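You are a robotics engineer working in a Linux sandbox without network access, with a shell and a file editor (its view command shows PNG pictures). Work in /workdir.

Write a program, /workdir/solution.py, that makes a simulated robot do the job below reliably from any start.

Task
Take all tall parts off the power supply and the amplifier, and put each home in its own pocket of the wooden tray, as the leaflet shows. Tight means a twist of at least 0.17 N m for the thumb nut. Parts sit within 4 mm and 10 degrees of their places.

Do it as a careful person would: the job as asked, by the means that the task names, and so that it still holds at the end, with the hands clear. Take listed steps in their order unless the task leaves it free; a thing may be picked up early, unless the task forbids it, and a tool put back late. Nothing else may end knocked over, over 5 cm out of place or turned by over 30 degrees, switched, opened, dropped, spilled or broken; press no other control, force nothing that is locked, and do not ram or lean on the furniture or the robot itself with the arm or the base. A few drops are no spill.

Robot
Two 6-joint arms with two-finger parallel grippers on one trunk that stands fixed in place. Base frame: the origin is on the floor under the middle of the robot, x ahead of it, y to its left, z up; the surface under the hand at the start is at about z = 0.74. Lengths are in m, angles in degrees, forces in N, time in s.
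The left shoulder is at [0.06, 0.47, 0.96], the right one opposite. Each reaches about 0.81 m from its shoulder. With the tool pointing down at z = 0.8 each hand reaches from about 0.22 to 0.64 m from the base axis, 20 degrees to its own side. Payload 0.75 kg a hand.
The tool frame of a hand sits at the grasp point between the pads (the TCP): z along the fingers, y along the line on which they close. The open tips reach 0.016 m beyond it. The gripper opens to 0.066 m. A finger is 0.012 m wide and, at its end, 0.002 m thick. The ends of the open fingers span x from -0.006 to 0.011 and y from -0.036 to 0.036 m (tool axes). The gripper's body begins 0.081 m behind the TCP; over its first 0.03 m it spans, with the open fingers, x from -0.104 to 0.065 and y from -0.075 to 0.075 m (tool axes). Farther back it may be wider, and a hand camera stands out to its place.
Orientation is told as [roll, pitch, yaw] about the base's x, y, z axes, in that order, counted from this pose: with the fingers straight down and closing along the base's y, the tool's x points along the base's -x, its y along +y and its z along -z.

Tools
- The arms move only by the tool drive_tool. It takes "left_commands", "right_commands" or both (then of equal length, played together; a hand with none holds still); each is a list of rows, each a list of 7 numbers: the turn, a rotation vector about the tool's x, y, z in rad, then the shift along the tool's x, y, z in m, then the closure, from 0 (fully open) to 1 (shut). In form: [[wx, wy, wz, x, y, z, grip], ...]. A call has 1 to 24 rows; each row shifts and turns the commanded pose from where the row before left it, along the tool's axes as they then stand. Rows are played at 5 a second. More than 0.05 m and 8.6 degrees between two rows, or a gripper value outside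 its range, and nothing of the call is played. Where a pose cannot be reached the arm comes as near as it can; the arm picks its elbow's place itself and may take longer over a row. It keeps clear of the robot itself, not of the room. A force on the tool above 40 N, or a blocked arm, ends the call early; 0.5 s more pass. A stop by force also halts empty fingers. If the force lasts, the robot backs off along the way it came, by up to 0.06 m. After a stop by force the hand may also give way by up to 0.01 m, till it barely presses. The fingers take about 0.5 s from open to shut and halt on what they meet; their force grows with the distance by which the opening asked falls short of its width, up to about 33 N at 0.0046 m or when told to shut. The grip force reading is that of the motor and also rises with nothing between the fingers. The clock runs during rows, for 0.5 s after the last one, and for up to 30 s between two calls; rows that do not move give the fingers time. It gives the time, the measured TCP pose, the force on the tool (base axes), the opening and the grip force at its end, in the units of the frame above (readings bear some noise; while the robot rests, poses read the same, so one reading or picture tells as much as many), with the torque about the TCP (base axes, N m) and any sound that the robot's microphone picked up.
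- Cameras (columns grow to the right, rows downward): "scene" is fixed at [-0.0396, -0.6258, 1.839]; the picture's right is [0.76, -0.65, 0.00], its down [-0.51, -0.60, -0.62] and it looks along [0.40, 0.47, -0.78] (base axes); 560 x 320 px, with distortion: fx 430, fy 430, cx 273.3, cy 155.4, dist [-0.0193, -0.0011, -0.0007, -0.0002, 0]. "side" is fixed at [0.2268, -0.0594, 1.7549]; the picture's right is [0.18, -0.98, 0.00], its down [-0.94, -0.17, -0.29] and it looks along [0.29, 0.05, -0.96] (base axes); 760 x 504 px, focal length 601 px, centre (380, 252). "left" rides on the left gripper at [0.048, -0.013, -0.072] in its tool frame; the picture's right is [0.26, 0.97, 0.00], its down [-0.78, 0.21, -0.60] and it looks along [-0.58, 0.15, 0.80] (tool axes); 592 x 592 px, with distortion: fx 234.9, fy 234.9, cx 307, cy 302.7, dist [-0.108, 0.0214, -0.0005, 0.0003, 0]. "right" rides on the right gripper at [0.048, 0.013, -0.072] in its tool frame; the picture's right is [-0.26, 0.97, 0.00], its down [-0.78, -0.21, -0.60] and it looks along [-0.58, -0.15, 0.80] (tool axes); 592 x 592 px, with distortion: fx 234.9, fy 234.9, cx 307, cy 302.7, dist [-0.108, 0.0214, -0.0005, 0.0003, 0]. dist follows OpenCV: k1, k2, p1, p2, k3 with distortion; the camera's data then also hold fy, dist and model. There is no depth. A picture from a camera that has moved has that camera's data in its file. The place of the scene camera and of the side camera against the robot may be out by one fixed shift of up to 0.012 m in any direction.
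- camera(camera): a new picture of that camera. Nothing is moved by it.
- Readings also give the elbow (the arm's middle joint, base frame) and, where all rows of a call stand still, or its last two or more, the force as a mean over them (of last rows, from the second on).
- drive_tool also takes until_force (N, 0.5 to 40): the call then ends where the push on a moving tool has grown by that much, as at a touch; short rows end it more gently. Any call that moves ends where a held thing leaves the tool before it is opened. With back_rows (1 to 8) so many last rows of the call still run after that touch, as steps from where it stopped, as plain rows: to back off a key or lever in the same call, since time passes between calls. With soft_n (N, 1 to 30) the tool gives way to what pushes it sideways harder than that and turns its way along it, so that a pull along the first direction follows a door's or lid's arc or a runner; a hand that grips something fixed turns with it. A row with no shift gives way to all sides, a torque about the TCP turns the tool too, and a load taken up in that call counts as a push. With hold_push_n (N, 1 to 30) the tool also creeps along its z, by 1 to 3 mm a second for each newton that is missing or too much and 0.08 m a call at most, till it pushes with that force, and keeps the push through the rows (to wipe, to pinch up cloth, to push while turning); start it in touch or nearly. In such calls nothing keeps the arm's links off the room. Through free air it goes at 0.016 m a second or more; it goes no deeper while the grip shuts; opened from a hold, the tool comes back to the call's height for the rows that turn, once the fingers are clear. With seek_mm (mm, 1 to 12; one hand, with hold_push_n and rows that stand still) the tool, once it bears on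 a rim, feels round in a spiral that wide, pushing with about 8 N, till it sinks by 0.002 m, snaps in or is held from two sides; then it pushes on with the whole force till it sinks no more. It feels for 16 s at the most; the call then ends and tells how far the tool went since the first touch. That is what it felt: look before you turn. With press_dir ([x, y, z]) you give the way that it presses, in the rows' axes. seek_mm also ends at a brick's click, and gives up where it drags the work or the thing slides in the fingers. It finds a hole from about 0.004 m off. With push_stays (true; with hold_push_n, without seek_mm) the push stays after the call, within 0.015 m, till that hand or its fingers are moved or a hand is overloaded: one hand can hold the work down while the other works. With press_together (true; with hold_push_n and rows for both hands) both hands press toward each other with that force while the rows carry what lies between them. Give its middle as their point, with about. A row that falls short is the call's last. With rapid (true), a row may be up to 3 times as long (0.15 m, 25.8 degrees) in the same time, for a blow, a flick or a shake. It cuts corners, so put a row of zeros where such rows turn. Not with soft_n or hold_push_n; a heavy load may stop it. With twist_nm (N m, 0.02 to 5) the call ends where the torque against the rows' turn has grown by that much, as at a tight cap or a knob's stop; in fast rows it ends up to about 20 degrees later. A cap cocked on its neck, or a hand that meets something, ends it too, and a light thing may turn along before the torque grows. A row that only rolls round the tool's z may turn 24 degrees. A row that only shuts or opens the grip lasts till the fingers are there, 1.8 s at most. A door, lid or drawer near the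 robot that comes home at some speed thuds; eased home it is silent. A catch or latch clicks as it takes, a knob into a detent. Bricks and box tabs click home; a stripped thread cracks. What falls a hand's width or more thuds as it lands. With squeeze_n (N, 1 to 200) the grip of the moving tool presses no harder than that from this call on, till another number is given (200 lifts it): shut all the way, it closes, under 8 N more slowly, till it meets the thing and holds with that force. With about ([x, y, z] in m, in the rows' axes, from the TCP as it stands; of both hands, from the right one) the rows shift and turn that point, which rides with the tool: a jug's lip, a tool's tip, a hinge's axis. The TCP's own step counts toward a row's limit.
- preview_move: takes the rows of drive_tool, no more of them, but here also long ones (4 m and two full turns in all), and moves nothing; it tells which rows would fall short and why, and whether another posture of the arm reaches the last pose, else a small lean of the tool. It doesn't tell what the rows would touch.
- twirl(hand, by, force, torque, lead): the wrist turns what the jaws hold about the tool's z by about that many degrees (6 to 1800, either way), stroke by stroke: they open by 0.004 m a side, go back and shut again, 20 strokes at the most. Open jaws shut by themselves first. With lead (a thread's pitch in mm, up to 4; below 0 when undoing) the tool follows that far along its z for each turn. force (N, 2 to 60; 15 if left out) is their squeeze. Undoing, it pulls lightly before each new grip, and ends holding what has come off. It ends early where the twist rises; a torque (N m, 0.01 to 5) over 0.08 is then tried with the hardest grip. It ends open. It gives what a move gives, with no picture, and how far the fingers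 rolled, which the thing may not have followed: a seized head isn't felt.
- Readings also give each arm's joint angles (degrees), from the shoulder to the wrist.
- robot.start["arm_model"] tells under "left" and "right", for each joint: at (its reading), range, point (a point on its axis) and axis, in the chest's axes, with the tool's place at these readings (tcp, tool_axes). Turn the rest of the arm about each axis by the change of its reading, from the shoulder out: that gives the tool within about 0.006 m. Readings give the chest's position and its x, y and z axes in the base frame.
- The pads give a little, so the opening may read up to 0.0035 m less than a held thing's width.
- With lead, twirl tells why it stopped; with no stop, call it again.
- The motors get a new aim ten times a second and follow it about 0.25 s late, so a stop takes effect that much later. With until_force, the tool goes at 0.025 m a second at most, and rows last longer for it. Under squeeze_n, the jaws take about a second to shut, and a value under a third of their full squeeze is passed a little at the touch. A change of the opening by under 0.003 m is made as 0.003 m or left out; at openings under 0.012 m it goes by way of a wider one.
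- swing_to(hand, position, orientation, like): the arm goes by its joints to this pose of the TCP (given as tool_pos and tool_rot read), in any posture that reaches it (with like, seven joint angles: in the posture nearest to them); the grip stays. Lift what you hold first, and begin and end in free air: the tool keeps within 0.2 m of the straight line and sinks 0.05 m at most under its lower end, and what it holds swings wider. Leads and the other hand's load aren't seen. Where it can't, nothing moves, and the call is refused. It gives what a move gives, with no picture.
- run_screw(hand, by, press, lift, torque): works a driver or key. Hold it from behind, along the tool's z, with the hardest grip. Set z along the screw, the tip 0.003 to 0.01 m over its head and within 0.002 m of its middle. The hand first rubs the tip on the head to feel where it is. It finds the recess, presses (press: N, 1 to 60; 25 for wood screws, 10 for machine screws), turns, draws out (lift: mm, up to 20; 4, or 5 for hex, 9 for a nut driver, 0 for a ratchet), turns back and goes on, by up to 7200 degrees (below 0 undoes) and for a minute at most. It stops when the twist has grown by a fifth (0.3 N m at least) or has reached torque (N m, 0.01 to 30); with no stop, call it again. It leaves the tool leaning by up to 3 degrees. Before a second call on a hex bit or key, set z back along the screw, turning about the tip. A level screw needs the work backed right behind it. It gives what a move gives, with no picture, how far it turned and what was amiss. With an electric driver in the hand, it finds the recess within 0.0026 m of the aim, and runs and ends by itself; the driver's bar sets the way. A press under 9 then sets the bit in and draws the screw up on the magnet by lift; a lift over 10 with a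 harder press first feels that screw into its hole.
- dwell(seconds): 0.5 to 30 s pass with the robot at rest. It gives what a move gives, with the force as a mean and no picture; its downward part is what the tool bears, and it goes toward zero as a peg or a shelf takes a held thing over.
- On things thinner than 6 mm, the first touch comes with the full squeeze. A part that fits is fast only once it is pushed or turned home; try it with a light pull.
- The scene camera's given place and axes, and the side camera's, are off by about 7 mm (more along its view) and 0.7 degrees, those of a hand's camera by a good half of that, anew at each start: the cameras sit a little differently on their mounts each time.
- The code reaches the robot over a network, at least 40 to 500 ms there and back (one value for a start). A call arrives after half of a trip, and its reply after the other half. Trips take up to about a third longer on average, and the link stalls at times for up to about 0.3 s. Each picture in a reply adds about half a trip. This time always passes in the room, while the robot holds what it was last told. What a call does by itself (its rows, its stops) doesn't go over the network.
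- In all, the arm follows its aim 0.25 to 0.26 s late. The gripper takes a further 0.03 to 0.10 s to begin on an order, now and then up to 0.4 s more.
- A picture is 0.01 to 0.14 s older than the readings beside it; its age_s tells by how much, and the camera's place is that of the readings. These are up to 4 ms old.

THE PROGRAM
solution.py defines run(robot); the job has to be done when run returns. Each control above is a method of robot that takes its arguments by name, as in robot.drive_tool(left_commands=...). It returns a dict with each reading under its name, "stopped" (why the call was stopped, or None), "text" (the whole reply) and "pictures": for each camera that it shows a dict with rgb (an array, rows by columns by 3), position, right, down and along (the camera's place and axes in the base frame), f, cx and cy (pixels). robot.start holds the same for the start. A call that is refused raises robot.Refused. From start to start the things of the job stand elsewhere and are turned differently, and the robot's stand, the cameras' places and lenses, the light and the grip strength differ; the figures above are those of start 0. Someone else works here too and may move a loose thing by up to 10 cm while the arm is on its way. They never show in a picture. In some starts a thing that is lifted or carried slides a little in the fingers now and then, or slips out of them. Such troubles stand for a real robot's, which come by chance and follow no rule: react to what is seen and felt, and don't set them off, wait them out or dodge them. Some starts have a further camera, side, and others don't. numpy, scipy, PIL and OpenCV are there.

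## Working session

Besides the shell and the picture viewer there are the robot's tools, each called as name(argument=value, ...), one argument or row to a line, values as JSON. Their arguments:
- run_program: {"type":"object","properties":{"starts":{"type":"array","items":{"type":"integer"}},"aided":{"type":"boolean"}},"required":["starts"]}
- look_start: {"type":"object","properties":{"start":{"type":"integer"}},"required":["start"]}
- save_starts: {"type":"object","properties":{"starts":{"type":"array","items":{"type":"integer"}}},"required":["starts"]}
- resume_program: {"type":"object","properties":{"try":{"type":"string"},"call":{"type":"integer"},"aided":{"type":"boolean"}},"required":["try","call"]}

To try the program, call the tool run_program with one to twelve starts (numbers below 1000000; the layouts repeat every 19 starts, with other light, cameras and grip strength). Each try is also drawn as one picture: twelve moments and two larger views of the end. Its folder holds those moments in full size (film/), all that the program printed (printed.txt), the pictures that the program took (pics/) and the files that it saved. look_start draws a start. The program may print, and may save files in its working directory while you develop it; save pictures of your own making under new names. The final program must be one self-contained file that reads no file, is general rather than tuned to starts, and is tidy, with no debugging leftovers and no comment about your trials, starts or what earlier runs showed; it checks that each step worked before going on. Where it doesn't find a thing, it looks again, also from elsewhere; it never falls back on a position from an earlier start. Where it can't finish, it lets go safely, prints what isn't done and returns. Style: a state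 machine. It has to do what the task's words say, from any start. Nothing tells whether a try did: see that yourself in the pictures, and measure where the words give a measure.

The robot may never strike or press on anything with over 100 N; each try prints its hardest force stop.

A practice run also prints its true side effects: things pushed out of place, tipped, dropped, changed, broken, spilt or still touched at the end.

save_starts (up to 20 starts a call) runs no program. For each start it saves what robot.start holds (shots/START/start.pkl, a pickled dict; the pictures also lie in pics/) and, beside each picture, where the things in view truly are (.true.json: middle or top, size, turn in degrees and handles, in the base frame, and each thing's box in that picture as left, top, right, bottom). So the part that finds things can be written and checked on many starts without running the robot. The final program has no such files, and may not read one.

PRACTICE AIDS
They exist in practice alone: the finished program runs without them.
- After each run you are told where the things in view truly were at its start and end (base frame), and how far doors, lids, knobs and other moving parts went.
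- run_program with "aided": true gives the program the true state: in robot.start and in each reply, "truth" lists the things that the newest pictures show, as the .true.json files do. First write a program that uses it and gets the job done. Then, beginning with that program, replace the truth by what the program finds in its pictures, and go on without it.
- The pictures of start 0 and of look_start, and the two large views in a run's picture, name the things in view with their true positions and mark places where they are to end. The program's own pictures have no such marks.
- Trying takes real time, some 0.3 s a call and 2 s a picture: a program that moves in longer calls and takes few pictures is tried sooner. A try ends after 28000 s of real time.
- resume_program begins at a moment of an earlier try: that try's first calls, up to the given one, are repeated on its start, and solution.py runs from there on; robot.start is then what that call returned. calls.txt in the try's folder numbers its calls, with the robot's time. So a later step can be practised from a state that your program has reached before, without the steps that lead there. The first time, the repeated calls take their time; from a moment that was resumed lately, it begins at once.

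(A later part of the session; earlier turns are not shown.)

run_program(
  starts=[5011,5123,5247,5360,5478,5592,5705,5819,5934,6046,6161,6283],
)

```text
start 5011: the program ran to its end; ended at 1929 s after 793 calls; force stops 0; side effects: none; picture: runs/026_start5011/film.png
truly, at the start (base frame, m): pocket tray middle [0.479, -0.053, 0.746], turned -96.0 degrees; main transformer middle [0.46, 0.333, 0.764], turned -90.0 degrees; little choke middle [0.528, 0.25, 0.76], turned -90.0 degrees; little choke middle [0.392, 0.25, 0.76], turned -90.0 degrees; wide ring coil middle [0.46, 0.25, 0.755], turned -90.0 degrees; narrow ring coil middle [0.392, -0.341, 0.753], turned -90.0 degrees; narrow ring coil middle [0.392, -0.449, 0.753], turned -90.0 degrees; long cooling block middle [0.516, -0.341, 0.764], turned -90.0 degrees; long cooling block middle [0.516, -0.449, 0.764], turned -90.0 degrees; short cooling block middle [0.415, -0.395, 0.759], turned -90.0 degrees; fat capacitor middle [0.53, -0.395, 0.765], turned -90.0 degrees; fat capacitor middle [0.476, -0.395, 0.765], turned -90.0 degrees; slim capacitor middle [0.449, -0.341, 0.759], turned -90.0 degrees; slim capacitor middle [0.449, -0.449, 0.759], turned -90.0 degrees; shield cover middle [0.668, 0.174, 0.761], turned -89.0 degrees; steel brace middle [0.46, 0.333, 0.793], turned -90.0 degrees
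truly, at the end (base frame, m): pocket tray middle [0.479, -0.054, 0.746], turned -96.0 degrees; main transformer middle [0.534, 0.127, 0.763], turned -96.0 degrees; little choke middle [0.529, 0.073, 0.759], turned -96.0 degrees; little choke middle [0.524, 0.025, 0.759], turned -96.0 degrees; wide ring coil middle [0.473, 0.132, 0.755], turned -96.0 degrees; narrow ring coil middle [0.461, 0.031, 0.753], turned -7.0 degrees; narrow ring coil middle [0.467, 0.081, 0.753], turned 159.0 degrees; long cooling block middle [0.479, -0.135, 0.763], turned -95.0 degrees; long cooling block middle [0.475, -0.172, 0.763], turned -96.0 degrees; short cooling block middle [0.422, -0.207, 0.758], turned -96.0 degrees; fat capacitor middle [0.466, -0.212, 0.764], turned -66.0 degrees; fat capacitor middle [0.507, -0.216, 0.764], turned -81.0 degrees; slim capacitor middle [0.445, -0.247, 0.758], turned -80.0 degrees; slim capacitor middle [0.49, -0.253, 0.758], turned -65.0 degrees; shield cover middle [0.525, -0.04, 0.767], turned -96.0 degrees; steel brace middle [0.484, -0.092, 0.75], turned 84.0 degrees
All parts are in their pockets.

start 5123: the program ran to its end; ended at 1942 s after 926 calls; force stops 0; side effects: none; picture: runs/026_start5123/film.png
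truly, at the start (base frame, m): pocket tray middle [0.511, -0.011, 0.746], turned -82.0 degrees; main transformer middle [0.51, 0.383, 0.764], turned -90.0 degrees; little choke middle [0.578, 0.3, 0.76], turned -90.0 degrees; little choke middle [0.442, 0.3, 0.76], turned -90.0 degrees; wide ring coil middle [0.51, 0.3, 0.755], turned -90.0 degrees; narrow ring coil middle [0.442, -0.291, 0.753], turned -90.0 degrees; narrow ring coil middle [0.442, -0.399, 0.753], turned -90.0 degrees; long cooling block middle [0.566, -0.291, 0.764], turned -90.0 degrees; long cooling block middle [0.566, -0.399, 0.764], turned -90.0 degrees; short cooling block middle [0.465, -0.345, 0.759], turned -90.0 degrees; fat capacitor middle [0.58, -0.345, 0.765], turned -90.0 degrees; fat capacitor middle [0.526, -0.345, 0.765], turned -90.0 degrees; slim capacitor middle [0.499, -0.291, 0.759], turned -90.0 degrees; slim capacitor middle [0.499, -0.399, 0.759], turned -90.0 degrees; shield cover middle [0.636, 0.404, 0.766], turned 168.0 degrees; steel brace middle [0.51, 0.383, 0.793], turned -90.0 degrees
truly, at the end (base frame, m): pocket tray middle [0.512, -0.011, 0.746], turned -82.0 degrees; main transformer middle [0.521, 0.179, 0.763], turned -82.0 degrees; little choke middle [0.528, 0.123, 0.759], turned -83.0 degrees; little choke middle [0.537, 0.078, 0.759], turned -82.0 degrees; wide ring coil middle [0.461, 0.17, 0.755], turned -111.0 degrees; narrow ring coil middle [0.474, 0.069, 0.753], turned 39.0 degrees; narrow ring coil middle [0.468, 0.116, 0.753], turned -71.0 degrees; long cooling block middle [0.532, -0.089, 0.763], turned -82.0 degrees; long cooling block middle [0.536, -0.126, 0.763], turned -82.0 degrees; short cooling block middle [0.495, -0.172,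 0.758], turned -82.0 degrees; fat capacitor middle [0.578, -0.162, 0.764], turned -67.0 degrees; fat capacitor middle [0.537, -0.167, 0.764], turned -67.0 degrees; slim capacitor middle [0.568, -0.2, 0.758], turned -81.0 degrees; slim capacitor middle [0.525, -0.207, 0.758], turned -80.0 degrees; shield cover middle [0.553, 0.015, 0.767], turned 99.0 degrees; steel brace middle [0.526, -0.048, 0.75], turned 98.0 degrees
pull: stopped in row 6 (right hand): the held thing left the tool; the commanded pose is now the measured one
carry: stopped in row 12 (left hand): the held thing left the tool; the commanded pose is now the measured one
carry: stopped in row 7 (left hand): the held thing left the tool; the commanded pose is now the measured one
carry: stopped in row 8 (right hand): the held thing left the tool; the commanded pose is now the measured one
All parts are in their pockets.

start 5247: the program ran to its end; ended at 1640 s after 766 calls; force stops 0; side effects: none; picture: runs/026_start5247/film.png
truly, at the start (base frame, m): pocket tray middle [0.479, -0.017, 0.746], turned -84.0 degrees; main transformer middle [0.51, 0.383, 0.764], turned -90.0 degrees; little choke middle [0.578, 0.3, 0.76], turned -90.0 degrees; little choke middle [0.442, 0.3, 0.76], turned -90.0 degrees; wide ring coil middle [0.51, 0.3, 0.755], turned -90.0 degrees; narrow ring coil middle [0.442, -0.291, 0.753], turned -90.0 degrees; narrow ring coil middle [0.442, -0.399, 0.753], turned -90.0 degrees; long cooling block middle [0.566, -0.291, 0.764], turned -90.0 degrees; long cooling block middle [0.566, -0.399, 0.764], turned -90.0 degrees; short cooling block middle [0.465, -0.345, 0.759], turned -90.0 degrees; fat capacitor middle [0.58, -0.345, 0.765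], turned -90.0 degrees; fat capacitor middle [0.526, -0.345, 0.765], turned -90.0 degrees; slim capacitor middle [0.499, -0.291, 0.759], turned -90.0 degrees; slim capacitor middle [0.499, -0.399, 0.759], turned -90.0 degrees; shield cover middle [0.733, 0.351, 0.761], turned -71.0 degrees; steel brace middle [0.51, 0.383, 0.793], turned -90.0 degrees
truly, at the end (base frame, m): pocket tray middle [0.478, -0.015, 0.746], turned -84.0 degrees; main transformer middle [0.494, 0.175, 0.763], turned -84.0 degrees; little choke middle [0.499, 0.122, 0.759], turned -84.0 degrees; little choke middle [0.506, 0.073, 0.759], turned -84.0 degrees; wide ring coil middle [0.435, 0.167, 0.755], turned -113.0 degrees; narrow ring coil middle [0.443, 0.068, 0.753], turned -97.0 degrees; narrow ring coil middle [0.439, 0.114, 0.753], turned 20.0 degrees; long cooling block middle [0.494, -0.094, 0.763], turned -84.0 degrees; long cooling block middle [0.498, -0.131, 0.763], turned -84.0 degrees; short cooling block middle [0.453, -0.176, 0.758], turned -84.0 degrees; fat capacitor middle [0.537, -0.168, 0.764], turned -69.0 degrees; fat capacitor middle [0.496, -0.172, 0.764], turned -69.0 degrees; slim capacitor middle [0.528, -0.206, 0.758], turned -68.0 degrees; slim capacitor middle [0.483, -0.21, 0.758], turned -69.0 degrees; shield cover middle [0.52, 0.009, 0.767], turned -84.0 degrees; steel brace middle [0.49, -0.053, 0.75], turned 96.0 degrees
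All parts are in their pockets.

start 5360: the program ran to its end; ended at 1706 s after 856 calls; force stops 0; side effects: none; picture: runs/026_start5360/film.png
truly, at the start (base frame, m): pocket tray middle [0.482, -0.041, 0.746], turned -87.0 degrees; main transformer middle [0.51, 0.333, 0.764], turned -90.0 degrees; little choke middle [0.578, 0.25, 0.76], turned -90.0 degrees; little choke middle [0.442, 0.25, 0.76], turned -90.0 degrees; wide ring coil middle [0.51, 0.25, 0.755], turned -90.0 degrees; narrow ring coil middle [0.442, -0.341, 0.753], turned -90.0 degrees; narrow ring coil middle [0.442, -0.449, 0.753], turned -90.0 degrees; long cooling block middle [0.566, -0.341, 0.764], turned -90.0 degrees; long cooling block middle [0.566, -0.449, 0.764], turned -90.0 degrees; short cooling block middle [0.465, -0.395, 0.759], turned -90.0 degrees; fat capacitor middle [0.58, -0.395, 0.765], turned -90.0 degrees; fat capacitor middle [0.526, -0.395, 0.765], turned -90.0 degrees; slim capacitor middle [0.499, -0.341, 0.759], turned -90.0 degrees; slim capacitor middle [0.499, -0.449, 0.759], turned -90.0 degrees; shield cover middle [0.748, 0.243, 0.761], turned -34.0 degrees; steel brace middle [0.51, 0.333, 0.793], turned -90.0 degrees
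truly, at the end (base frame, m): pocket tray middle [0.483, -0.043, 0.746], turned -87.0 degrees; main transformer middle [0.508, 0.145, 0.763], turned -87.0 degrees; little choke middle [0.51, 0.091, 0.759], turned -87.0 degrees; little choke middle [0.514, 0.044, 0.759], turned -87.0 degrees; wide ring coil middle [0.448, 0.142, 0.755], turned -103.0 degrees; narrow ring coil middle [0.452, 0.039, 0.753], turned -101.0 degrees; narrow ring coil middle [0.45, 0.089, 0.753], turned 63.0 degrees; long cooling block middle [0.495, -0.121, 0.763], turned -86.0 degrees; long cooling block middle [0.497, -0.16, 0.763], turned -86.0 degrees; short cooling block middle [0.453, -0.202, 0.758], turned -87.0 degrees; fat capacitor middle [0.537, -0.197, 0.764], turned -70.0 degrees; fat capacitor middle [0.494, -0.201, 0.764], turned -72.0 degrees; slim capacitor middle [0.479, -0.24, 0.758], turned -71.0 degrees; slim capacitor middle [0.526, -0.238, 0.758], turned -57.0 degrees; shield cover middle [0.527, -0.021, 0.767], turned -87.0 degrees; steel brace middle [0.494, -0.08, 0.75], turned 93.0 degrees
All parts are in their pockets.

start 5478: the program ran to its end; ended at 1648 s after 791 calls; force stops 0; side effects: none; picture: runs/026_start5478/film.png
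truly, at the start (base frame, m): pocket tray middle [0.551, 0.021, 0.746], turned -89.0 degrees; main transformer middle [0.51, 0.383, 0.764], turned -90.0 degrees; little choke middle [0.578, 0.3, 0.76], turned -90.0 degrees; little choke middle [0.442, 0.3, 0.76], turned -90.0 degrees; wide ring coil middle [0.51, 0.3, 0.755], turned -90.0 degrees; narrow ring coil middle [0.442, -0.291, 0.753], turned -90.0 degrees; narrow ring coil middle [0.442, -0.399, 0.753], turned -90.0 degrees; long cooling block middle [0.566, -0.291, 0.764], turned -90.0 degrees; long cooling block middle [0.566, -0.399, 0.764], turned -90.0 degrees; short cooling block middle [0.465, -0.345, 0.759], turned -90.0 degrees; fat capacitor middle [0.58, -0.345, 0.765], turned -90.0 degrees; fat capacitor middle [0.526, -0.345, 0.765], turned -90.0 degrees; slim capacitor middle [0.499, -0.291, 0.759], turned -90.0 degrees; slim capacitor middle [0.499, -0.399, 0.759], turned -90.0 degrees; shield cover middle [0.492, 0.465, 0.761], turned 28.0 degrees; steel brace middle [0.51, 0.383, 0.793], turned -90.0 degrees
truly, at the end (base frame, m): pocket tray middle [0.551, 0.021, 0.746], turned -89.0 degrees; main transformer middle [0.585, 0.206, 0.763], turned -89.0 degrees; little choke middle [0.588, 0.153, 0.759], turned -90.0 degrees; little choke middle [0.585, 0.106, 0.759], turned -90.0 degrees; wide ring coil middle [0.526, 0.205, 0.755], turned -103.0 degrees; narrow ring coil middle [0.524, 0.105, 0.753], turned -59.0 degrees; narrow ring coil middle [0.524, 0.152, 0.753], turned -15.0 degrees; long cooling block middle [0.561, -0.057, 0.763], turned -89.0 degrees; long cooling block middle [0.561, -0.097, 0.763], turned -89.0 degrees; short cooling block middle [0.513, -0.136, 0.758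], turned -89.0 degrees; fat capacitor middle [0.596, -0.135, 0.764], turned -74.0 degrees; fat capacitor middle [0.556, -0.136, 0.764], turned -75.0 degrees; slim capacitor middle [0.541, -0.174, 0.758], turned -74.0 degrees; slim capacitor middle [0.584, -0.174, 0.758], turned -74.0 degrees; shield cover middle [0.597, 0.04, 0.767], turned 91.0 degrees; steel brace middle [0.561, -0.017, 0.75], turned 91.0 degrees
All parts are in their pockets.

start 5592: the program ran to its end; ended at 1605 s after 831 calls; force stops 0; side effects: none; picture: runs/026_start5592/film.png
truly, at the start (base frame, m): pocket tray middle [0.551, 0.021, 0.746], turned -89.0 degrees; main transformer middle [0.51, 0.383, 0.764], turned -90.0 degrees; little choke middle [0.578, 0.3, 0.76], turned -90.0 degrees; little choke middle [0.442, 0.3, 0.76], turned -90.0 degrees; wide ring coil middle [0.51, 0.3, 0.755], turned -90.0 degrees; narrow ring coil middle [0.442, -0.291, 0.753], turned -90.0 degrees; narrow ring coil middle [0.442, -0.399, 0.753], turned -90.0 degrees; long cooling block middle [0.566, -0.291, 0.764], turned -90.0 degrees; long cooling block middle [0.566, -0.399, 0.764], turned -90.0 degrees; short cooling block middle [0.465, -0.345, 0.759], turned -90.0 degrees; fat capacitor middle [0.58, -0.345, 0.765], turned -90.0 degrees; fat capacitor middle [0.526, -0.345, 0.765], turned -90.0 degrees; slim capacitor middle [0.499, -0.291, 0.759], turned -90.0 degrees; slim capacitor middle [0.499, -0.399, 0.759], turned -90.0 degrees; shield cover middle [0.492, 0.465, 0.761], turned 28.0 degrees; steel brace middle [0.51, 0.383, 0.793], turned -90.0 degrees
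truly, at the end (base frame, m): pocket tray middle [0.552, 0.024, 0.746], turned -90.0 degrees; main transformer middle [0.586, 0.21, 0.763], turned -89.0 degrees; little choke middle [0.586, 0.157, 0.759], turned -89.0 degrees; little choke middle [0.589, 0.109, 0.759], turned -90.0 degrees; wide ring coil middle [0.526, 0.209, 0.755], turned -102.0 degrees; narrow ring coil middle [0.527, 0.108, 0.753], turned -44.0 degrees; narrow ring coil middle [0.527, 0.154, 0.753], turned -17.0 degrees; long cooling block middle [0.56, -0.055, 0.763], turned -89.0 degrees; long cooling block middle [0.561, -0.093, 0.763], turned -89.0 degrees; short cooling block middle [0.513, -0.133, 0.758], turned -89.0 degrees; fat capacitor middle [0.597, -0.132, 0.764], turned -74.0 degrees; fat capacitor middle [0.557, -0.134, 0.764], turned -75.0 degrees; slim capacitor middle [0.583, -0.172, 0.758], turned -74.0 degrees; slim capacitor middle [0.538, -0.172, 0.758], turned -74.0 degrees; shield cover middle [0.598, 0.043, 0.767], turned 90.0 degrees; steel brace middle [0.56, -0.015, 0.75], turned 91.0 degrees
All parts are in their pockets.

start 5705: the program ran to its end; ended at 2127 s after 1031 calls; force stops 0; side effects: none; picture: runs/026_start5705/film.png
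truly, at the start (base frame, m): pocket tray middle [0.484, -0.018, 0.746], turned 94.0 degrees; main transformer middle [0.51, 0.383, 0.764], turned -90.0 degrees; little choke middle [0.578, 0.3, 0.76], turned -90.0 degrees; little choke middle [0.442, 0.3, 0.76], turned -90.0 degrees; wide ring coil middle [0.51, 0.3, 0.755], turned -90.0 degrees; narrow ring coil middle [0.442, -0.291, 0.753], turned -90.0 degrees; narrow ring coil middle [0.442, -0.399, 0.753], turned -90.0 degrees; long cooling block middle [0.566, -0.291, 0.764], turned -90.0 degrees; long cooling block middle [0.566, -0.399, 0.764], turned -90.0 degrees; short cooling block middle [0.465, -0.345, 0.759], turned -90.0 degrees; fat capacitor middle [0.58, -0.345, 0.765], turned -90.0 degrees; fat capacitor middle [0.526, -0.345, 0.765], turned -90.0 degrees; slim capacitor middle [0.499, -0.291, 0.759], turned -90.0 degrees; slim capacitor middle [0.499, -0.399, 0.759], turned -90.0 degrees; shield cover middle [0.633, 0.405, 0.766], turned -99.0 degrees; steel brace middle [0.51, 0.383, 0.793], turned -90.0 degrees
truly, at the end (base frame, m): pocket tray middle [0.484, -0.018, 0.746], turned 94.0 degrees; main transformer middle [0.46, -0.204, 0.763], turned 93.0 degrees; little choke middle [0.458, -0.15, 0.759], turned 93.0 degrees; little choke middle [0.453, -0.103, 0.759], turned 94.0 degrees; wide ring coil middle [0.523, -0.201, 0.755], turned -69.0 degrees; narrow ring coil middle [0.516, -0.099, 0.753], turned -71.0 degrees; narrow ring coil middle [0.52, -0.145, 0.753], turned -72.0 degrees; long cooling block middle [0.47, 0.061, 0.763], turned 94.0 degrees; long cooling block middle [0.469, 0.1, 0.763], turned 93.0 degrees; short cooling block middle [0.515, 0.142, 0.758], turned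 93.0 degrees; fat capacitor middle [0.471, 0.141, 0.764], turned -86.0 degrees; fat capacitor middle [0.429, 0.138, 0.764], turned -69.0 degrees; slim capacitor middle [0.486, 0.18, 0.758], turned -101.0 degrees; slim capacitor middle [0.442, 0.177, 0.758], turned -117.0 degrees; shield cover middle [0.442, -0.041, 0.767], turned -86.0 degrees; steel brace middle [0.474, 0.021, 0.75], turned -86.0 degrees
All parts are in their pockets.

start 5819: the program ran to its end; ended at 1854 s after 1002 calls; force stops 0; side effects: none; picture: runs/026_start5819/film.png
truly, at the start (base frame, m): pocket tray middle [0.484, -0.018, 0.746], turned 94.0 degrees; main transformer middle [0.51, 0.383, 0.764], turned -90.0 degrees; little choke middle [0.578, 0.3, 0.76], turned -90.0 degrees; little choke middle [0.442, 0.3, 0.76], turned -90.0 degrees; wide ring coil middle [0.51, 0.3, 0.755], turned -90.0 degrees; narrow ring coil middle [0.442, -0.291, 0.753], turned -90.0 degrees; narrow ring coil middle [0.442, -0.399, 0.753], turned -90.0 degrees; long cooling block middle [0.566, -0.291, 0.764], turned -90.0 degrees; long cooling block middle [0.566, -0.399, 0.764], turned -90.0 degrees; short cooling block middle [0.465, -0.345, 0.759], turned -90.0 degrees; fat capacitor middle [0.58, -0.345, 0.765], turned -90.0 degrees; fat capacitor middle [0.526, -0.345, 0.765], turned -90.0 degrees; slim capacitor middle [0.499, -0.291, 0.759], turned -90.0 degrees; slim capacitor middle [0.499, -0.399, 0.759], turned -90.0 degrees; shield cover middle [0.633, 0.405, 0.766], turned -99.0 degrees; steel brace middle [0.51, 0.383, 0.793], turned -90.0 degrees
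truly, at the end (base frame, m): pocket tray middle [0.484, -0.017, 0.746], turned 94.0 degrees; main transformer middle [0.46, -0.204, 0.763], turned 94.0 degrees; little choke middle [0.458, -0.15, 0.759], turned 94.0 degrees; little choke middle [0.455, -0.103, 0.759], turned 94.0 degrees; wide ring coil middle [0.524, -0.198, 0.755], turned -145.0 degrees; narrow ring coil middle [0.516, -0.097, 0.753], turned -71.0 degrees; narrow ring coil middle [0.519, -0.146, 0.753], turned -72.0 degrees; long cooling block middle [0.471, 0.062, 0.763], turned 94.0 degrees; long cooling block middle [0.47, 0.099, 0.763], turned 93.0 degrees; short cooling block middle [0.514, 0.143, 0.758], turned 93.0 degrees; fat capacitor middle [0.47, 0.141, 0.764], turned -86.0 degrees; fat capacitor middle [0.43, 0.138, 0.764], turned -86.0 degrees; slim capacitor middle [0.485, 0.179, 0.758], turned -101.0 degrees; slim capacitor middle [0.443, 0.176, 0.758], turned -101.0 degrees; shield cover middle [0.443, -0.041, 0.767], turned -86.0 degrees; steel brace middle [0.474, 0.021, 0.75], turned -86.0 degrees
pull: stopped in row 5 (left hand): the held thing left the tool; the commanded pose is now the measured one
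All parts are in their pockets.

start 5934: the program ran to its end; ended at 1991 s after 984 calls; force stops 0; side effects: none; picture: runs/026_start5934/film.png
truly, at the start (base frame, m): pocket tray middle [0.551, 0.021, 0.746], turned -89.0 degrees; main transformer middle [0.51, 0.383, 0.764], turned -90.0 degrees; little choke middle [0.578, 0.3, 0.76], turned -90.0 degrees; little choke middle [0.442, 0.3, 0.76], turned -90.0 degrees; wide ring coil middle [0.51, 0.3, 0.755], turned -90.0 degrees; narrow ring coil middle [0.442, -0.291, 0.753], turned -90.0 degrees; narrow ring coil middle [0.442, -0.399, 0.753], turned -90.0 degrees; long cooling block middle [0.566, -0.291, 0.764], turned -90.0 degrees; long cooling block middle [0.566, -0.399, 0.764], turned -90.0 degrees; short cooling block middle [0.465, -0.345, 0.759], turned -90.0 degrees; fat capacitor middle [0.58, -0.345, 0.765], turned -90.0 degrees; fat capacitor middle [0.526, -0.345, 0.765], turned -90.0 degrees; slim capacitor middle [0.499, -0.291, 0.759], turned -90.0 degrees; slim capacitor middle [0.499, -0.399, 0.759], turned -90.0 degrees; shield cover middle [0.492, 0.465, 0.761], turned 28.0 degrees; steel brace middle [0.51, 0.383, 0.793], turned -90.0 degrees
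truly, at the end (base frame, m): pocket tray middle [0.551, 0.021, 0.746], turned -89.0 degrees; main transformer middle [0.586, 0.206, 0.763], turned -89.0 degrees; little choke middle [0.588, 0.152, 0.759], turned -89.0 degrees; little choke middle [0.586, 0.104, 0.759], turned -90.0 degrees; wide ring coil middle [0.524, 0.206, 0.755], turned -103.0 degrees; narrow ring coil middle [0.525, 0.104, 0.753], turned -58.0 degrees; narrow ring coil middle [0.523, 0.153, 0.753], turned -30.0 degrees; long cooling block middle [0.56, -0.058, 0.763], turned -89.0 degrees; long cooling block middle [0.561, -0.097, 0.763], turned -89.0 degrees; short cooling block middle [0.512, -0.138, 0.758], turned -90.0 degrees; fat capacitor middle [0.596, -0.138, 0.764], turned -74.0 degrees; fat capacitor middle [0.555, -0.138, 0.764], turned -74.0 degrees; slim capacitor middle [0.541, -0.176, 0.758], turned -74.0 degrees; slim capacitor middle [0.584, -0.176, 0.758], turned -74.0 degrees; shield cover middle [0.595, 0.04, 0.767], turned 91.0 degrees; steel brace middle [0.56, -0.019, 0.75], turned 91.0 degrees
Not in the tray: narrow coil

start 6046: the program ran to its end; ended at 1870 s after 796 calls; force stops 0; side effects: none; picture: runs/026_start6046/film.png
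truly, at the start (base frame, m): pocket tray middle [0.528, -0.003, 0.746], turned -87.0 degrees; main transformer middle [0.51, 0.383, 0.764], turned -90.0 degrees; little choke middle [0.578, 0.3, 0.76], turned -90.0 degrees; little choke middle [0.442, 0.3, 0.76], turned -90.0 degrees; wide ring coil middle [0.51, 0.3, 0.755], turned -90.0 degrees; narrow ring coil middle [0.442, -0.291, 0.753], turned -90.0 degrees; narrow ring coil middle [0.442, -0.399, 0.753], turned -90.0 degrees; long cooling block middle [0.566, -0.291, 0.764], turned -90.0 degrees; long cooling block middle [0.566, -0.399, 0.764], turned -90.0 degrees; short cooling block middle [0.465, -0.345, 0.759], turned -90.0 degrees; fat capacitor middle [0.58, -0.345, 0.765], turned -90.0 degrees; fat capacitor middle [0.526, -0.345, 0.765], turned -90.0 degrees; slim capacitor middle [0.499, -0.291, 0.759], turned -90.0 degrees; slim capacitor middle [0.499, -0.399, 0.759], turned -90.0 degrees; shield cover middle [0.387, 0.255, 0.766], turned 86.0 degrees; steel brace middle [0.51, 0.383, 0.793], turned -90.0 degrees
truly, at the end (base frame, m): pocket tray middle [0.527, -0.001, 0.746], turned -87.0 degrees; main transformer middle [0.556, 0.185, 0.763], turned -87.0 degrees; little choke middle [0.559, 0.133, 0.759], turned -88.0 degrees; little choke middle [0.561, 0.084, 0.759], turned -87.0 degrees; wide ring coil middle [0.493, 0.184, 0.755], turned -101.0 degrees; narrow ring coil middle [0.497, 0.084, 0.753], turned -116.0 degrees; narrow ring coil middle [0.495, 0.131, 0.753], turned -32.0 degrees; long cooling block middle [0.541, -0.08, 0.763], turned -87.0 degrees; long cooling block middle [0.542, -0.117, 0.763], turned -87.0 degrees; short cooling block middle [0.496, -0.159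, 0.758], turned -86.0 degrees; fat capacitor middle [0.578, -0.156, 0.764], turned -72.0 degrees; fat capacitor middle [0.537, -0.159, 0.764], turned -71.0 degrees; slim capacitor middle [0.565, -0.196, 0.758], turned -69.0 degrees; slim capacitor middle [0.522, -0.198, 0.758], turned -72.0 degrees; shield cover middle [0.572, 0.02, 0.767], turned -87.0 degrees; steel brace middle [0.539, -0.039, 0.75], turned 93.0 degrees
All parts are in their pockets.

start 6161: the program ran to its end; ended at 1787 s after 969 calls; force stops 0; side effects: none; picture: runs/026_start6161/film.png
truly, at the start (base frame, m): pocket tray middle [0.484, -0.018, 0.746], turned 94.0 degrees; main transformer middle [0.51, 0.383, 0.764], turned -90.0 degrees; little choke middle [0.578, 0.3, 0.76], turned -90.0 degrees; little choke middle [0.442, 0.3, 0.76], turned -90.0 degrees; wide ring coil middle [0.51, 0.3, 0.755], turned -90.0 degrees; narrow ring coil middle [0.442, -0.291, 0.753], turned -90.0 degrees; narrow ring coil middle [0.442, -0.399, 0.753], turned -90.0 degrees; long cooling block middle [0.566, -0.291, 0.764], turned -90.0 degrees; long cooling block middle [0.566, -0.399, 0.764], turned -90.0 degrees; short cooling block middle [0.465, -0.345, 0.759], turned -90.0 degrees; fat capacitor middle [0.58, -0.345, 0.765], turned -90.0 degrees; fat capacitor middle [0.526, -0.345, 0.765], turned -90.0 degrees; slim capacitor middle [0.499, -0.291, 0.759], turned -90.0 degrees; slim capacitor middle [0.499, -0.399, 0.759], turned -90.0 degrees; shield cover middle [0.633, 0.405, 0.766], turned -99.0 degrees; steel brace middle [0.51, 0.383, 0.793], turned -90.0 degrees
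truly, at the end (base frame, m): pocket tray middle [0.483, -0.017, 0.746], turned 94.0 degrees; main transformer middle [0.459, -0.205, 0.763], turned 94.0 degrees; little choke middle [0.455, -0.149, 0.759], turned 93.0 degrees; little choke middle [0.453, -0.102, 0.759], turned 93.0 degrees; wide ring coil middle [0.521, -0.199, 0.755], turned -146.0 degrees; narrow ring coil middle [0.514, -0.099, 0.753], turned -72.0 degrees; narrow ring coil middle [0.516, -0.147, 0.753], turned -74.0 degrees; long cooling block middle [0.47, 0.061, 0.763], turned 94.0 degrees; long cooling block middle [0.469, 0.1, 0.763], turned 93.0 degrees; short cooling block middle [0.514, 0.142, 0.758], turned 94.0 degrees; fat capacitor middle [0.47, 0.141, 0.764], turned -72.0 degrees; fat capacitor middle [0.429, 0.139, 0.764], turned -83.0 degrees; slim capacitor middle [0.485, 0.18, 0.758], turned -117.0 degrees; slim capacitor middle [0.441, 0.176, 0.758], turned -116.0 degrees; shield cover middle [0.442, -0.041, 0.767], turned -86.0 degrees; steel brace middle [0.474, 0.022, 0.75], turned -86.0 degrees
All parts are in their pockets.

start 6283: the program ran to its end; ended at 1650 s after 772 calls; force stops 0; side effects: none; picture: runs/026_start6283/film.png
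truly, at the start (base frame, m): pocket tray middle [0.516, -0.011, 0.746], turned -92.0 degrees; main transformer middle [0.51, 0.383, 0.764], turned -90.0 degrees; little choke middle [0.578, 0.3, 0.76], turned -90.0 degrees; little choke middle [0.442, 0.3, 0.76], turned -90.0 degrees; wide ring coil middle [0.51, 0.3, 0.755], turned -90.0 degrees; narrow ring coil middle [0.442, -0.291, 0.753], turned -90.0 degrees; narrow ring coil middle [0.442, -0.399, 0.753], turned -90.0 degrees; long cooling block middle [0.566, -0.291, 0.764], turned -90.0 degrees; long cooling block middle [0.566, -0.399, 0.764], turned -90.0 degrees; short cooling block middle [0.465, -0.345, 0.759], turned -90.0 degrees; fat capacitor middle [0.58, -0.345, 0.765], turned -90.0 degrees; fat capacitor middle [0.526, -0.345, 0.765], turned -90.0 degrees; slim capacitor middle [0.499, -0.291, 0.759], turned -90.0 degrees; slim capacitor middle [0.499, -0.399, 0.759], turned -90.0 degrees; shield cover middle [0.38, 0.259, 0.761], turned 178.0 degrees; steel brace middle [0.51, 0.383, 0.793], turned -90.0 degrees
truly, at the end (base frame, m): pocket tray middle [0.514, -0.008, 0.746], turned -92.0 degrees; main transformer middle [0.556, 0.176, 0.763], turned -91.0 degrees; little choke middle [0.553, 0.124, 0.759], turned -91.0 degrees; little choke middle [0.553, 0.075, 0.759], turned -91.0 degrees; wide ring coil middle [0.494, 0.178, 0.755], turned -105.0 degrees; narrow ring coil middle [0.49, 0.077, 0.753], turned -47.0 degrees; narrow ring coil middle [0.494, 0.124, 0.753], turned -19.0 degrees; long cooling block middle [0.52, -0.089, 0.763], turned -91.0 degrees; long cooling block middle [0.519, -0.127, 0.763], turned -91.0 degrees; short cooling block middle [0.469, -0.166, 0.758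], turned -91.0 degrees; fat capacitor middle [0.553, -0.167, 0.764], turned -77.0 degrees; fat capacitor middle [0.512, -0.165, 0.764], turned -77.0 degrees; slim capacitor middle [0.494, -0.202, 0.758], turned -76.0 degrees; slim capacitor middle [0.539, -0.205, 0.758], turned -76.0 degrees; shield cover middle [0.56, 0.012, 0.767], turned 88.0 degrees; steel brace middle [0.522, -0.048, 0.75], turned 88.0 degrees
All parts are in their pockets.
```

```bash
cd /workdir && cat t_end.py; echo ------; cat t_end2.py; echo ------; cat t_sheet.py; echo -----; head -c 1500 end024.txt
```

```text
"""true end poses (mm, degrees) against the pockets: tray; transformer; 2 chokes; wide; 2 narrow; 2 long; short; 2 fat; 2 slim; cover; brace"""
import sys
from lib import *
ORDER=['transformer','choke','choke','wide coil','narrow coil','narrow coil','long block','long block','short block','fat capacitor','fat capacitor','slim capacitor','slim capacitor','cover','brace']
Z=dict(zip(ORDER,[763,759,759,755,753,753,763,763,758,764,764,758,758,767,750]))
for line in open(sys.argv[1]):
    name,rest=line.split(':'); rows=[list(map(float,r.split())) for r in rest.split(';')]
    (tx,ty,tyaw),worst,ang,used,dz=rows[0],(0,''),0,set(),0
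    assert len(rows)==16
    for k,(x,y,z,yaw) in zip(ORDER,rows[1:]):
        p=rot_z(-tyaw*DEG)[:2,:2]@(x-tx,y-ty); pk=min(POCKETS[k],key=lambda q:np.hypot(*(p-q[:2]))); used.add(pk)
        worst=max(worst,(round(float(np.hypot(*(p-pk[:2]))),1),k)); s=KINDS[k].symmetry; dz=max(dz,abs(z-Z[k]))
        if s: ang=max(ang,abs((yaw-tyaw+180/s)%(360/s)-180/s))
    print(name,'pockets',len(used),'worst offset',worst,'worst turn',ang,'worst height',dz)
------
"""as t_end, but the tray's pose is refined within its rounding by the tight-fitting parts"""
import sys,collections
from lib import *
ORDER=['transformer','choke','choke','wide coil','narrow coil','narrow coil','long block','long block','short block','fat capacitor','fat capacitor','slim capacitor','slim capacitor','cover','brace']
S=collections.defaultdict(list)
for f in sys.argv[1:]:
  for line in open(f):
    name,rest=line.split(':'); rows=[list(map(float,r.split())) for r in rest.split(';')]; tx,ty,tyaw=rows[0]
    def offs(dx,dy,da):
        out=[]
        for k,(x,y,z,yaw) in zip(ORDER,rows[1:]):
            p=rot_z(-(tyaw+da)*DEG)[:2,:2]@(x-tx-dx,y-ty-dy); pk=min(POCKETS[k],key=lambda q:np.hypot(*(p-q[:2]))); out.append(p-pk[:2])
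        return np.array(out)
    tight=np.array(['coil' not in k for k in ORDER]); g=np.linspace(-.5,.5,11)
    b=min(itertools.product(g[::5],g[::5],g),key=lambda d:(offs(*d)[tight]**2).sum()); o=offs(*b)
    for k,v in zip(ORDER,o): S[k].append(v)
    r=np.hypot(*o.T); print(name,'da %.1f'%b[2],'wide',o[3].round(1),'worst %.1f'%r.max(),ORDER[r.argmax()])
for k,v in S.items(): v=np.array(v); print(k,'mean',v.mean(0).round(1),'sd',v.std(0).round(1),'max',np.abs(v).max(0).round(1),'r max %.1f'%np.hypot(*v.T).max())
------
"""contact sheet: the tray round the nut pockets in the last pictures of each try"""
import sys,glob,json,os,re
from lib import *
from PIL import Image, ImageDraw
run,ends=sys.argv[1],sys.argv[2]; tiles=[]
for line in open(ends):
    name,rest=line.split(':'); tx,ty,yaw=map(float,rest.split(';')[0].split())
    p=apply(flat_pose(tx*MM,ty*MM,TRAY_Z,yaw*DEG),np.array([-.02,-.02,.005]))
    fs=sorted(glob.glob(f'runs/{run}_start{name}/pics/*.json'),key=lambda f:int(os.path.basename(f).split('_')[0]))[-12:]
    best=None
    for f in fs:
        d=json.load(open(f)); d['rgb']=np.array(Image.open(f[:-4]+'png').convert('RGB'))
        d.setdefault('f',d.get('fx')); v=View(d); px=v.project(p); r=v.pose[:3,3]-p
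        score=np.linalg.norm(r)/max(.1,unit(r)[2])**2+(0 if v.inside(px,90) and px[1]<330 else 1)
        if best is None or score<best[0]: best=score,d['rgb'],px
    _,rgb,px=best; x,y=np.clip(px,75,592-75).astype(int)
    im=Image.fromarray(rgb[y-75:y+75,x-75:x+75]).resize((300,300),Image.BICUBIC); ImageDraw.Draw(im).text((4,4),name,fill=(255,255,0)); tiles.append(np.array(im))
while len(tiles)%5: tiles.append(tiles[0]*0)
Image.fromarray(np.vstack([np.hstack(tiles[i:i+5]) for i in range(0,len(tiles),5)])).save('v/sheet.png')
-----
210:484 -15 -85;504 174 763 -85;509 119 759 -86;514 72 759 -86;445 167 755 -114;451 67 753 -99;447 113 753 -54;498 -95 763 -86;502 -132 763 -85;457 -174 758 -85;540 -169 764 -70;500 -173 764 -71;528 -208 758 -70;485 -211 758 -70;527 7 767 95;494 -53 750 95
211:481 -42 -86;506 146 763 -86;508 92 759 -86;513 44 759 -86;445 142 755 -102;450 41 753 -98;447 88 753 64;496 -122 763 -86;496 -161 763 -86;452 -201 758 -86;536 -197 764 -69;495 -199 764 -71;479 -239 758 -71;523 -237 758 -56;525 -21 767 -86;493 -79 750 94
212:476 -13 -84;493 175 763 -84;497 123 759 -84;502 76 759 -84;432 168 755 -113;442 68 753 -97;435 116 753 22;493 -91 763 -84;495 -130 763 -84;453 -175 758 -84;535 -166 764 -69;495 -170 764 -69;526 -205 758 -69;482 -210 758 -70;519 11 767 -84;489 -51 750 96
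213:528 -2 -87;557 184 763 -88;560 131 759 -86;562 83 759 -88;496 182 755 -101;496 131 753 -114;499 80 753 -89;540 -80 763 -87;542 -118 763 -87;494 -161 758 -88;578 -158 764 -72;540 -158 764 -73;566 -198 758 -72;523 -197 758 -70;573 21 767 -87;537 -40 750 93
214:481 -24 92;453 -210 763 91;451 -155 759 92;448 -110 759 92;514 -209 755 -148;511 -107 753 -73;512 -156 753 -74;472 57 763 -88;469 94 763 -89;517 134 758 -88;474 133 764 -88;434 131 764 -73;446 170 758 -43;490 172 758 -44;439 -45 767 -88;471 15 750 -88
215:549 23 -89;582 210 763 -90;584 155 759 -89;585 109 759 -89;521 210 755 -103;521 107 753 -58;522 156 753 -29;557 -56 763 -89;558 -94 763 -89;510 -135 758 -89;594 -135 764 -74;553 -136 764 -74;580 -174 758 -74;
```

```bash
cd /workdir && cat > end026.txt <<'EOF'
5011:479 -54 -96;534 127 763 -96;529 73 759 -96;524 25 759 -96;473 132 755 -96;461 31 753 -7;467 81 753 159;479 -135 763 -95;475 -172 763 -96;422 -207 758 -96;466 -212 764 -66;507 -216 764 -81;445 -247 758 -80;490 -253 758 -65;525 -40 767 -96;484 -92 750 84
5123:512 -11 -82;521 179 763 -82;528 123 759 -83;537 78 759 -82;461 170 755 -111;474 69 753 39;468 116 753 -71;532 -89 763 -82;536 -126 763 -82;495 -172 758 -82;578 -162 764 -67;537 -167 764 -67;568 -200 758 -81;525 -207 758 -80;553 15 767 99;526 -48 750 98
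5247:478 -15 -84;494 175 763 -84;499 122 759 -84;506 73 759 -84;435 167 755 -113;443 68 753 -97;439 114 753 20;494 -94 763 -84;498 -131 763 -84;453 -176 758 -84;537 -168 764 -69;496 -172 764 -69;528 -206 758 -68;483 -210 758 -69;520 9 767 -84;490 -53 750 96
5360:483 -43 -87;508 145 763 -87;510 91 759 -87;514 44 759 -87;448 142 755 -103;452 39 753 -101;450 89 753 63;495 -121 763 -86;497 -160 763 -86;453 -202 758 -87;537 -197 764 -70;494 -201 764 -72;479 -240 758 -71;526 -238 758 -57;527 -21 767 -87;494 -80 750 93
5478:551 21 -89;585 206 763 -89;588 153 759 -90;585 106 759 -90;526 205 755 -103;524 105 753 -59;524 152 753 -15;561 -57 763 -89;561 -97 763 -89;513 -136 758 -89;596 -135 764 -74;556 -136 764 -75;541 -174 758 -74;584 -174 758 -74;597 40 767 91;561 -17 750 91
5592:552 24 -90;586 210 763 -89;586 157 759 -89;589 109 759 -90;526 209 755 -102;527 108 753 -44;527 154 753 -17;560 -55 763 -89;561 -93 763 -89;513 -133 758 -89;597 -132 764 -74;557 -134 764 -75;583 -172 758 -74;538 -172 758 -74;598 43 767 90;560 -15 750 91
5705:484 -18 94;460 -204 763 93;458 -150 759 93;453 -103 759 94;523 -201 755 -69;516 -99 753 -71;520 -145 753 -72;470 61 763 94;469 100 763 93;515 142 758 93;471 141 764 -86;429 138 764 -69;486 180 758 -101;442 177 758 -117;442 -41 767 -86;474 21 750 -86
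5819:484 -17 94;460 -204 763 94;458 -150 759 94;455 -103 759 94;524 -198 755 -145;516 -97 753 -71;519 -146 753 -72;471 62 763 94;470 99 763 93;514 143 758 93;470 141 764 -86;430 138 764 -86;485 179 758 -101;443 176 758 -101;443 -41 767 -86;474 21 750 -86
5934:551 21 -89;586 206 763 -89;588 152 759 -89;586 104 759 -90;524 206 755 -103;525 104 753 -58;523 153 753 -30;560 -58 763 -89;561 -97 763 -89;512 -138 758 -90;596 -138 764 -74;555 -138 764 -74;541 -176 758 -74;584 -176 758 -74;595 40 767 91;560 -19 750 91
6046:527 -1 -87;556 185 763 -87;559 133 759 -88;561 84 759 -87;493 184 755 -101;497 84 753 -116;495 131 753 -32;541 -80 763 -87;542 -117 763 -87;496 -159 758 -86;578 -156 764 -72;537 -159 764 -71;565 -196 758 -69;522 -198 758 -72;572 20 767 -87;539 -39 750 93
6161:483 -17 94;459 -205 763 94;455 -149 759 93;453 -102 759 93;521 -199 755 -146;514 -99 753 -72;516 -147 753 -74;470 61 763 94;469 100 763 93;514 142 758 94;470 141 764 -72;429 139 764 -83;485 180 758 -117;441 176 758 -116;442 -41 767 -86;474 22 750 -86
6283:514 -8 -92;556 176 763 -91;553 124 759 -91;553 75 759 -91;494 178 755 -105;490 77 753 -47;494 124 753 -19;520 -89 763 -91;519 -127 763 -91;469 -166 758 -91;553 -167 764 -77;512 -165 764 -77;494 -202 758 -76;539 -205 758 -76;560 12 767 88;522 -48 750 88
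EOF
python3 build.py >/dev/null 2>&1; cmp solution.py lib023.py && echo solution-unchanged; python3 t_end.py end026.txt; python3 t_end2.py end026.txt | head -12; python3 t_sheet.py 026 end026.txt; cat runs/026_start5934/printed.txt; ls runs/026_start5934 | head; cat t_replay.py; cat lg.sh; cat build.py
```

```text
solution-unchanged
5011 pockets 15 worst offset (2.0, 'brace') worst turn 1.0 worst height 0
5123 pockets 15 worst offset (1.9, 'choke') worst turn 1.0 worst height 0
5247 pockets 15 worst offset (2.6, 'wide coil') worst turn 0 worst height 0
5360 pockets 15 worst offset (2.9, 'slim capacitor') worst turn 1.0 worst height 0
5478 pockets 15 worst offset (4.8, 'wide coil') worst turn 1.0 worst height 0
5592 pockets 15 worst offset (2.4, 'cover') worst turn 1.0 worst height 0
5705 pockets 15 worst offset (2.9, 'narrow coil') worst turn 1.0 worst height 0
5819 pockets 15 worst offset (2.8, 'wide coil') worst turn 1.0 worst height 0
5934 pockets 15 worst offset (4.0, 'choke') worst turn 1.0 worst height 0
6046 pockets 15 worst offset (3.7, 'transformer') worst turn 1.0 worst height 0
6161 pockets 15 worst offset (2.7, 'choke') worst turn 1.0 worst height 0
6283 pockets 15 worst offset (2.2, 'cover') worst turn 1.0 worst height 0
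5011 da 0.0 wide [1.2 0.3] worst 2.2 brace
5123 da 0.0 wide [-0.3  1. ] worst 1.9 choke
5247 da -0.3 wide [1.1 1.5] worst 2.1 choke
5360 da 0.3 wide [-0.2  2. ] worst 2.4 slim capacitor
5478 da -0.4 wide [2.2 2.7] worst 3.5 wide coil
5592 da 0.2 wide [1.4 0.4] worst 2.7 narrow coil
5705 da -0.4 wide [ 0.4 -1.1] worst 3.0 narrow coil
5819 da -0.3 wide [ 2.8 -1.4] worst 3.2 wide coil
5934 da -0.5 wide [0.3 0.4] worst 2.2 choke
6046 da -0.5 wide [-0.3 -0.1] worst 2.3 narrow coil
6161 da -0.5 wide [ 2.1 -0. ] worst 2.2 choke
6283 da 0.2 wide [ 0.7 -0. ] worst 1.8 cover
Not in the tray: narrow coil
calls.txt
film
film.png
pics
printed.txt
solution.py
"""replays a run's log through the code in lib (same version!) and dumps the arms' inner state at each call"""
import sys,pickle,numpy as np
sys.path.insert(0,'/workdir')
import importlib
L=importlib.import_module(sys.argv[2] if len(sys.argv)>2 else 'lib')
run=sys.argv[1]
f=open('runs/%s/log.pkl'%run,'rb')
class Refused(Exception): pass
class End(Exception): pass
out=[]
class Fake:
    Refused=Refused
    def __init__(s): s.start=pickle.load(f)[2]
    def __getattr__(s,name):
        def g(**kw):
            try: c,k,r,n=pickle.load(f)
            except EOFError: raise End()
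            assert c==name,(c,name,n)
            if 'refused' in r: raise Refused(r['refused'])
            if name=='drive_tool':
                h='left' if 'left_commands' in kw else 'right'
                a=job.arms[h]
                assert np.allclose(kw[h+'_commands'],k[h+'_commands'],atol=1e-4),n
                fr=sys._getframe(1)
                out.append(dict(n=n,hand=h,q0=a.q.copy(),way=a.way.copy(),bias={w:b.copy() for w,b in a.bias.items()},cmd0=a.command.copy(),cmd=fr.f_locals['before'].copy(),
                   commands=np.array(fr.f_locals['commands']),r={x:r[x] for x in r if x!='pictures'},caller=[sys._getframe(i).f_code.co_name for i in (2,3,4)],hold=a.hold and a.hold.kind.name))
            return r
        return g
job=L.Job(Fake())
try: job.run()
except End: pass
finally: pickle.dump(out,open('v/replay_%s.pkl'%run,'wb'))
print(len(out))
#!/bin/bash
# condensed log.  lg.sh RUN [from to]: all but miss/mark lines between two calls; without: only the events
if [ -z "$2" ]; then grep -E '!!|found|clues|hunt|left:|real|LET_GO|heard.*(thud|crack)|=>>' runs/$1/log.txt | cut -c1-150
else awk -v a=$2 -v b=$3 '{ if ($3=="t") n=$2; if (n>=a && n<=b) print }' runs/$1/log.txt | grep -v "${4:-miss \|mark }" | cut -c1-150; fi
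import glob,sys
def text(): return '\n\n\n'.join(open(f).read().strip('\n') for f in sorted(glob.glob('/workdir/src/*.py')))+'\n'
if __name__=='__main__':
    s=text(); open('/workdir/lib.py','w').write(s)
    a=sys.argv[1:]
    if a:
        if a[0]!='final':
            s+='\n\n'+open('/workdir/xdev.py').read()
            if a[0]!='dev': s=s.replace('RESUME=None','RESUME=(%r,%s)'%(a[0],a[1]))
            for f in a:
                if f.endswith('.py'): s+='\n\n'+open(f).read()
        open('/workdir/solution.py','w').write(s)
```

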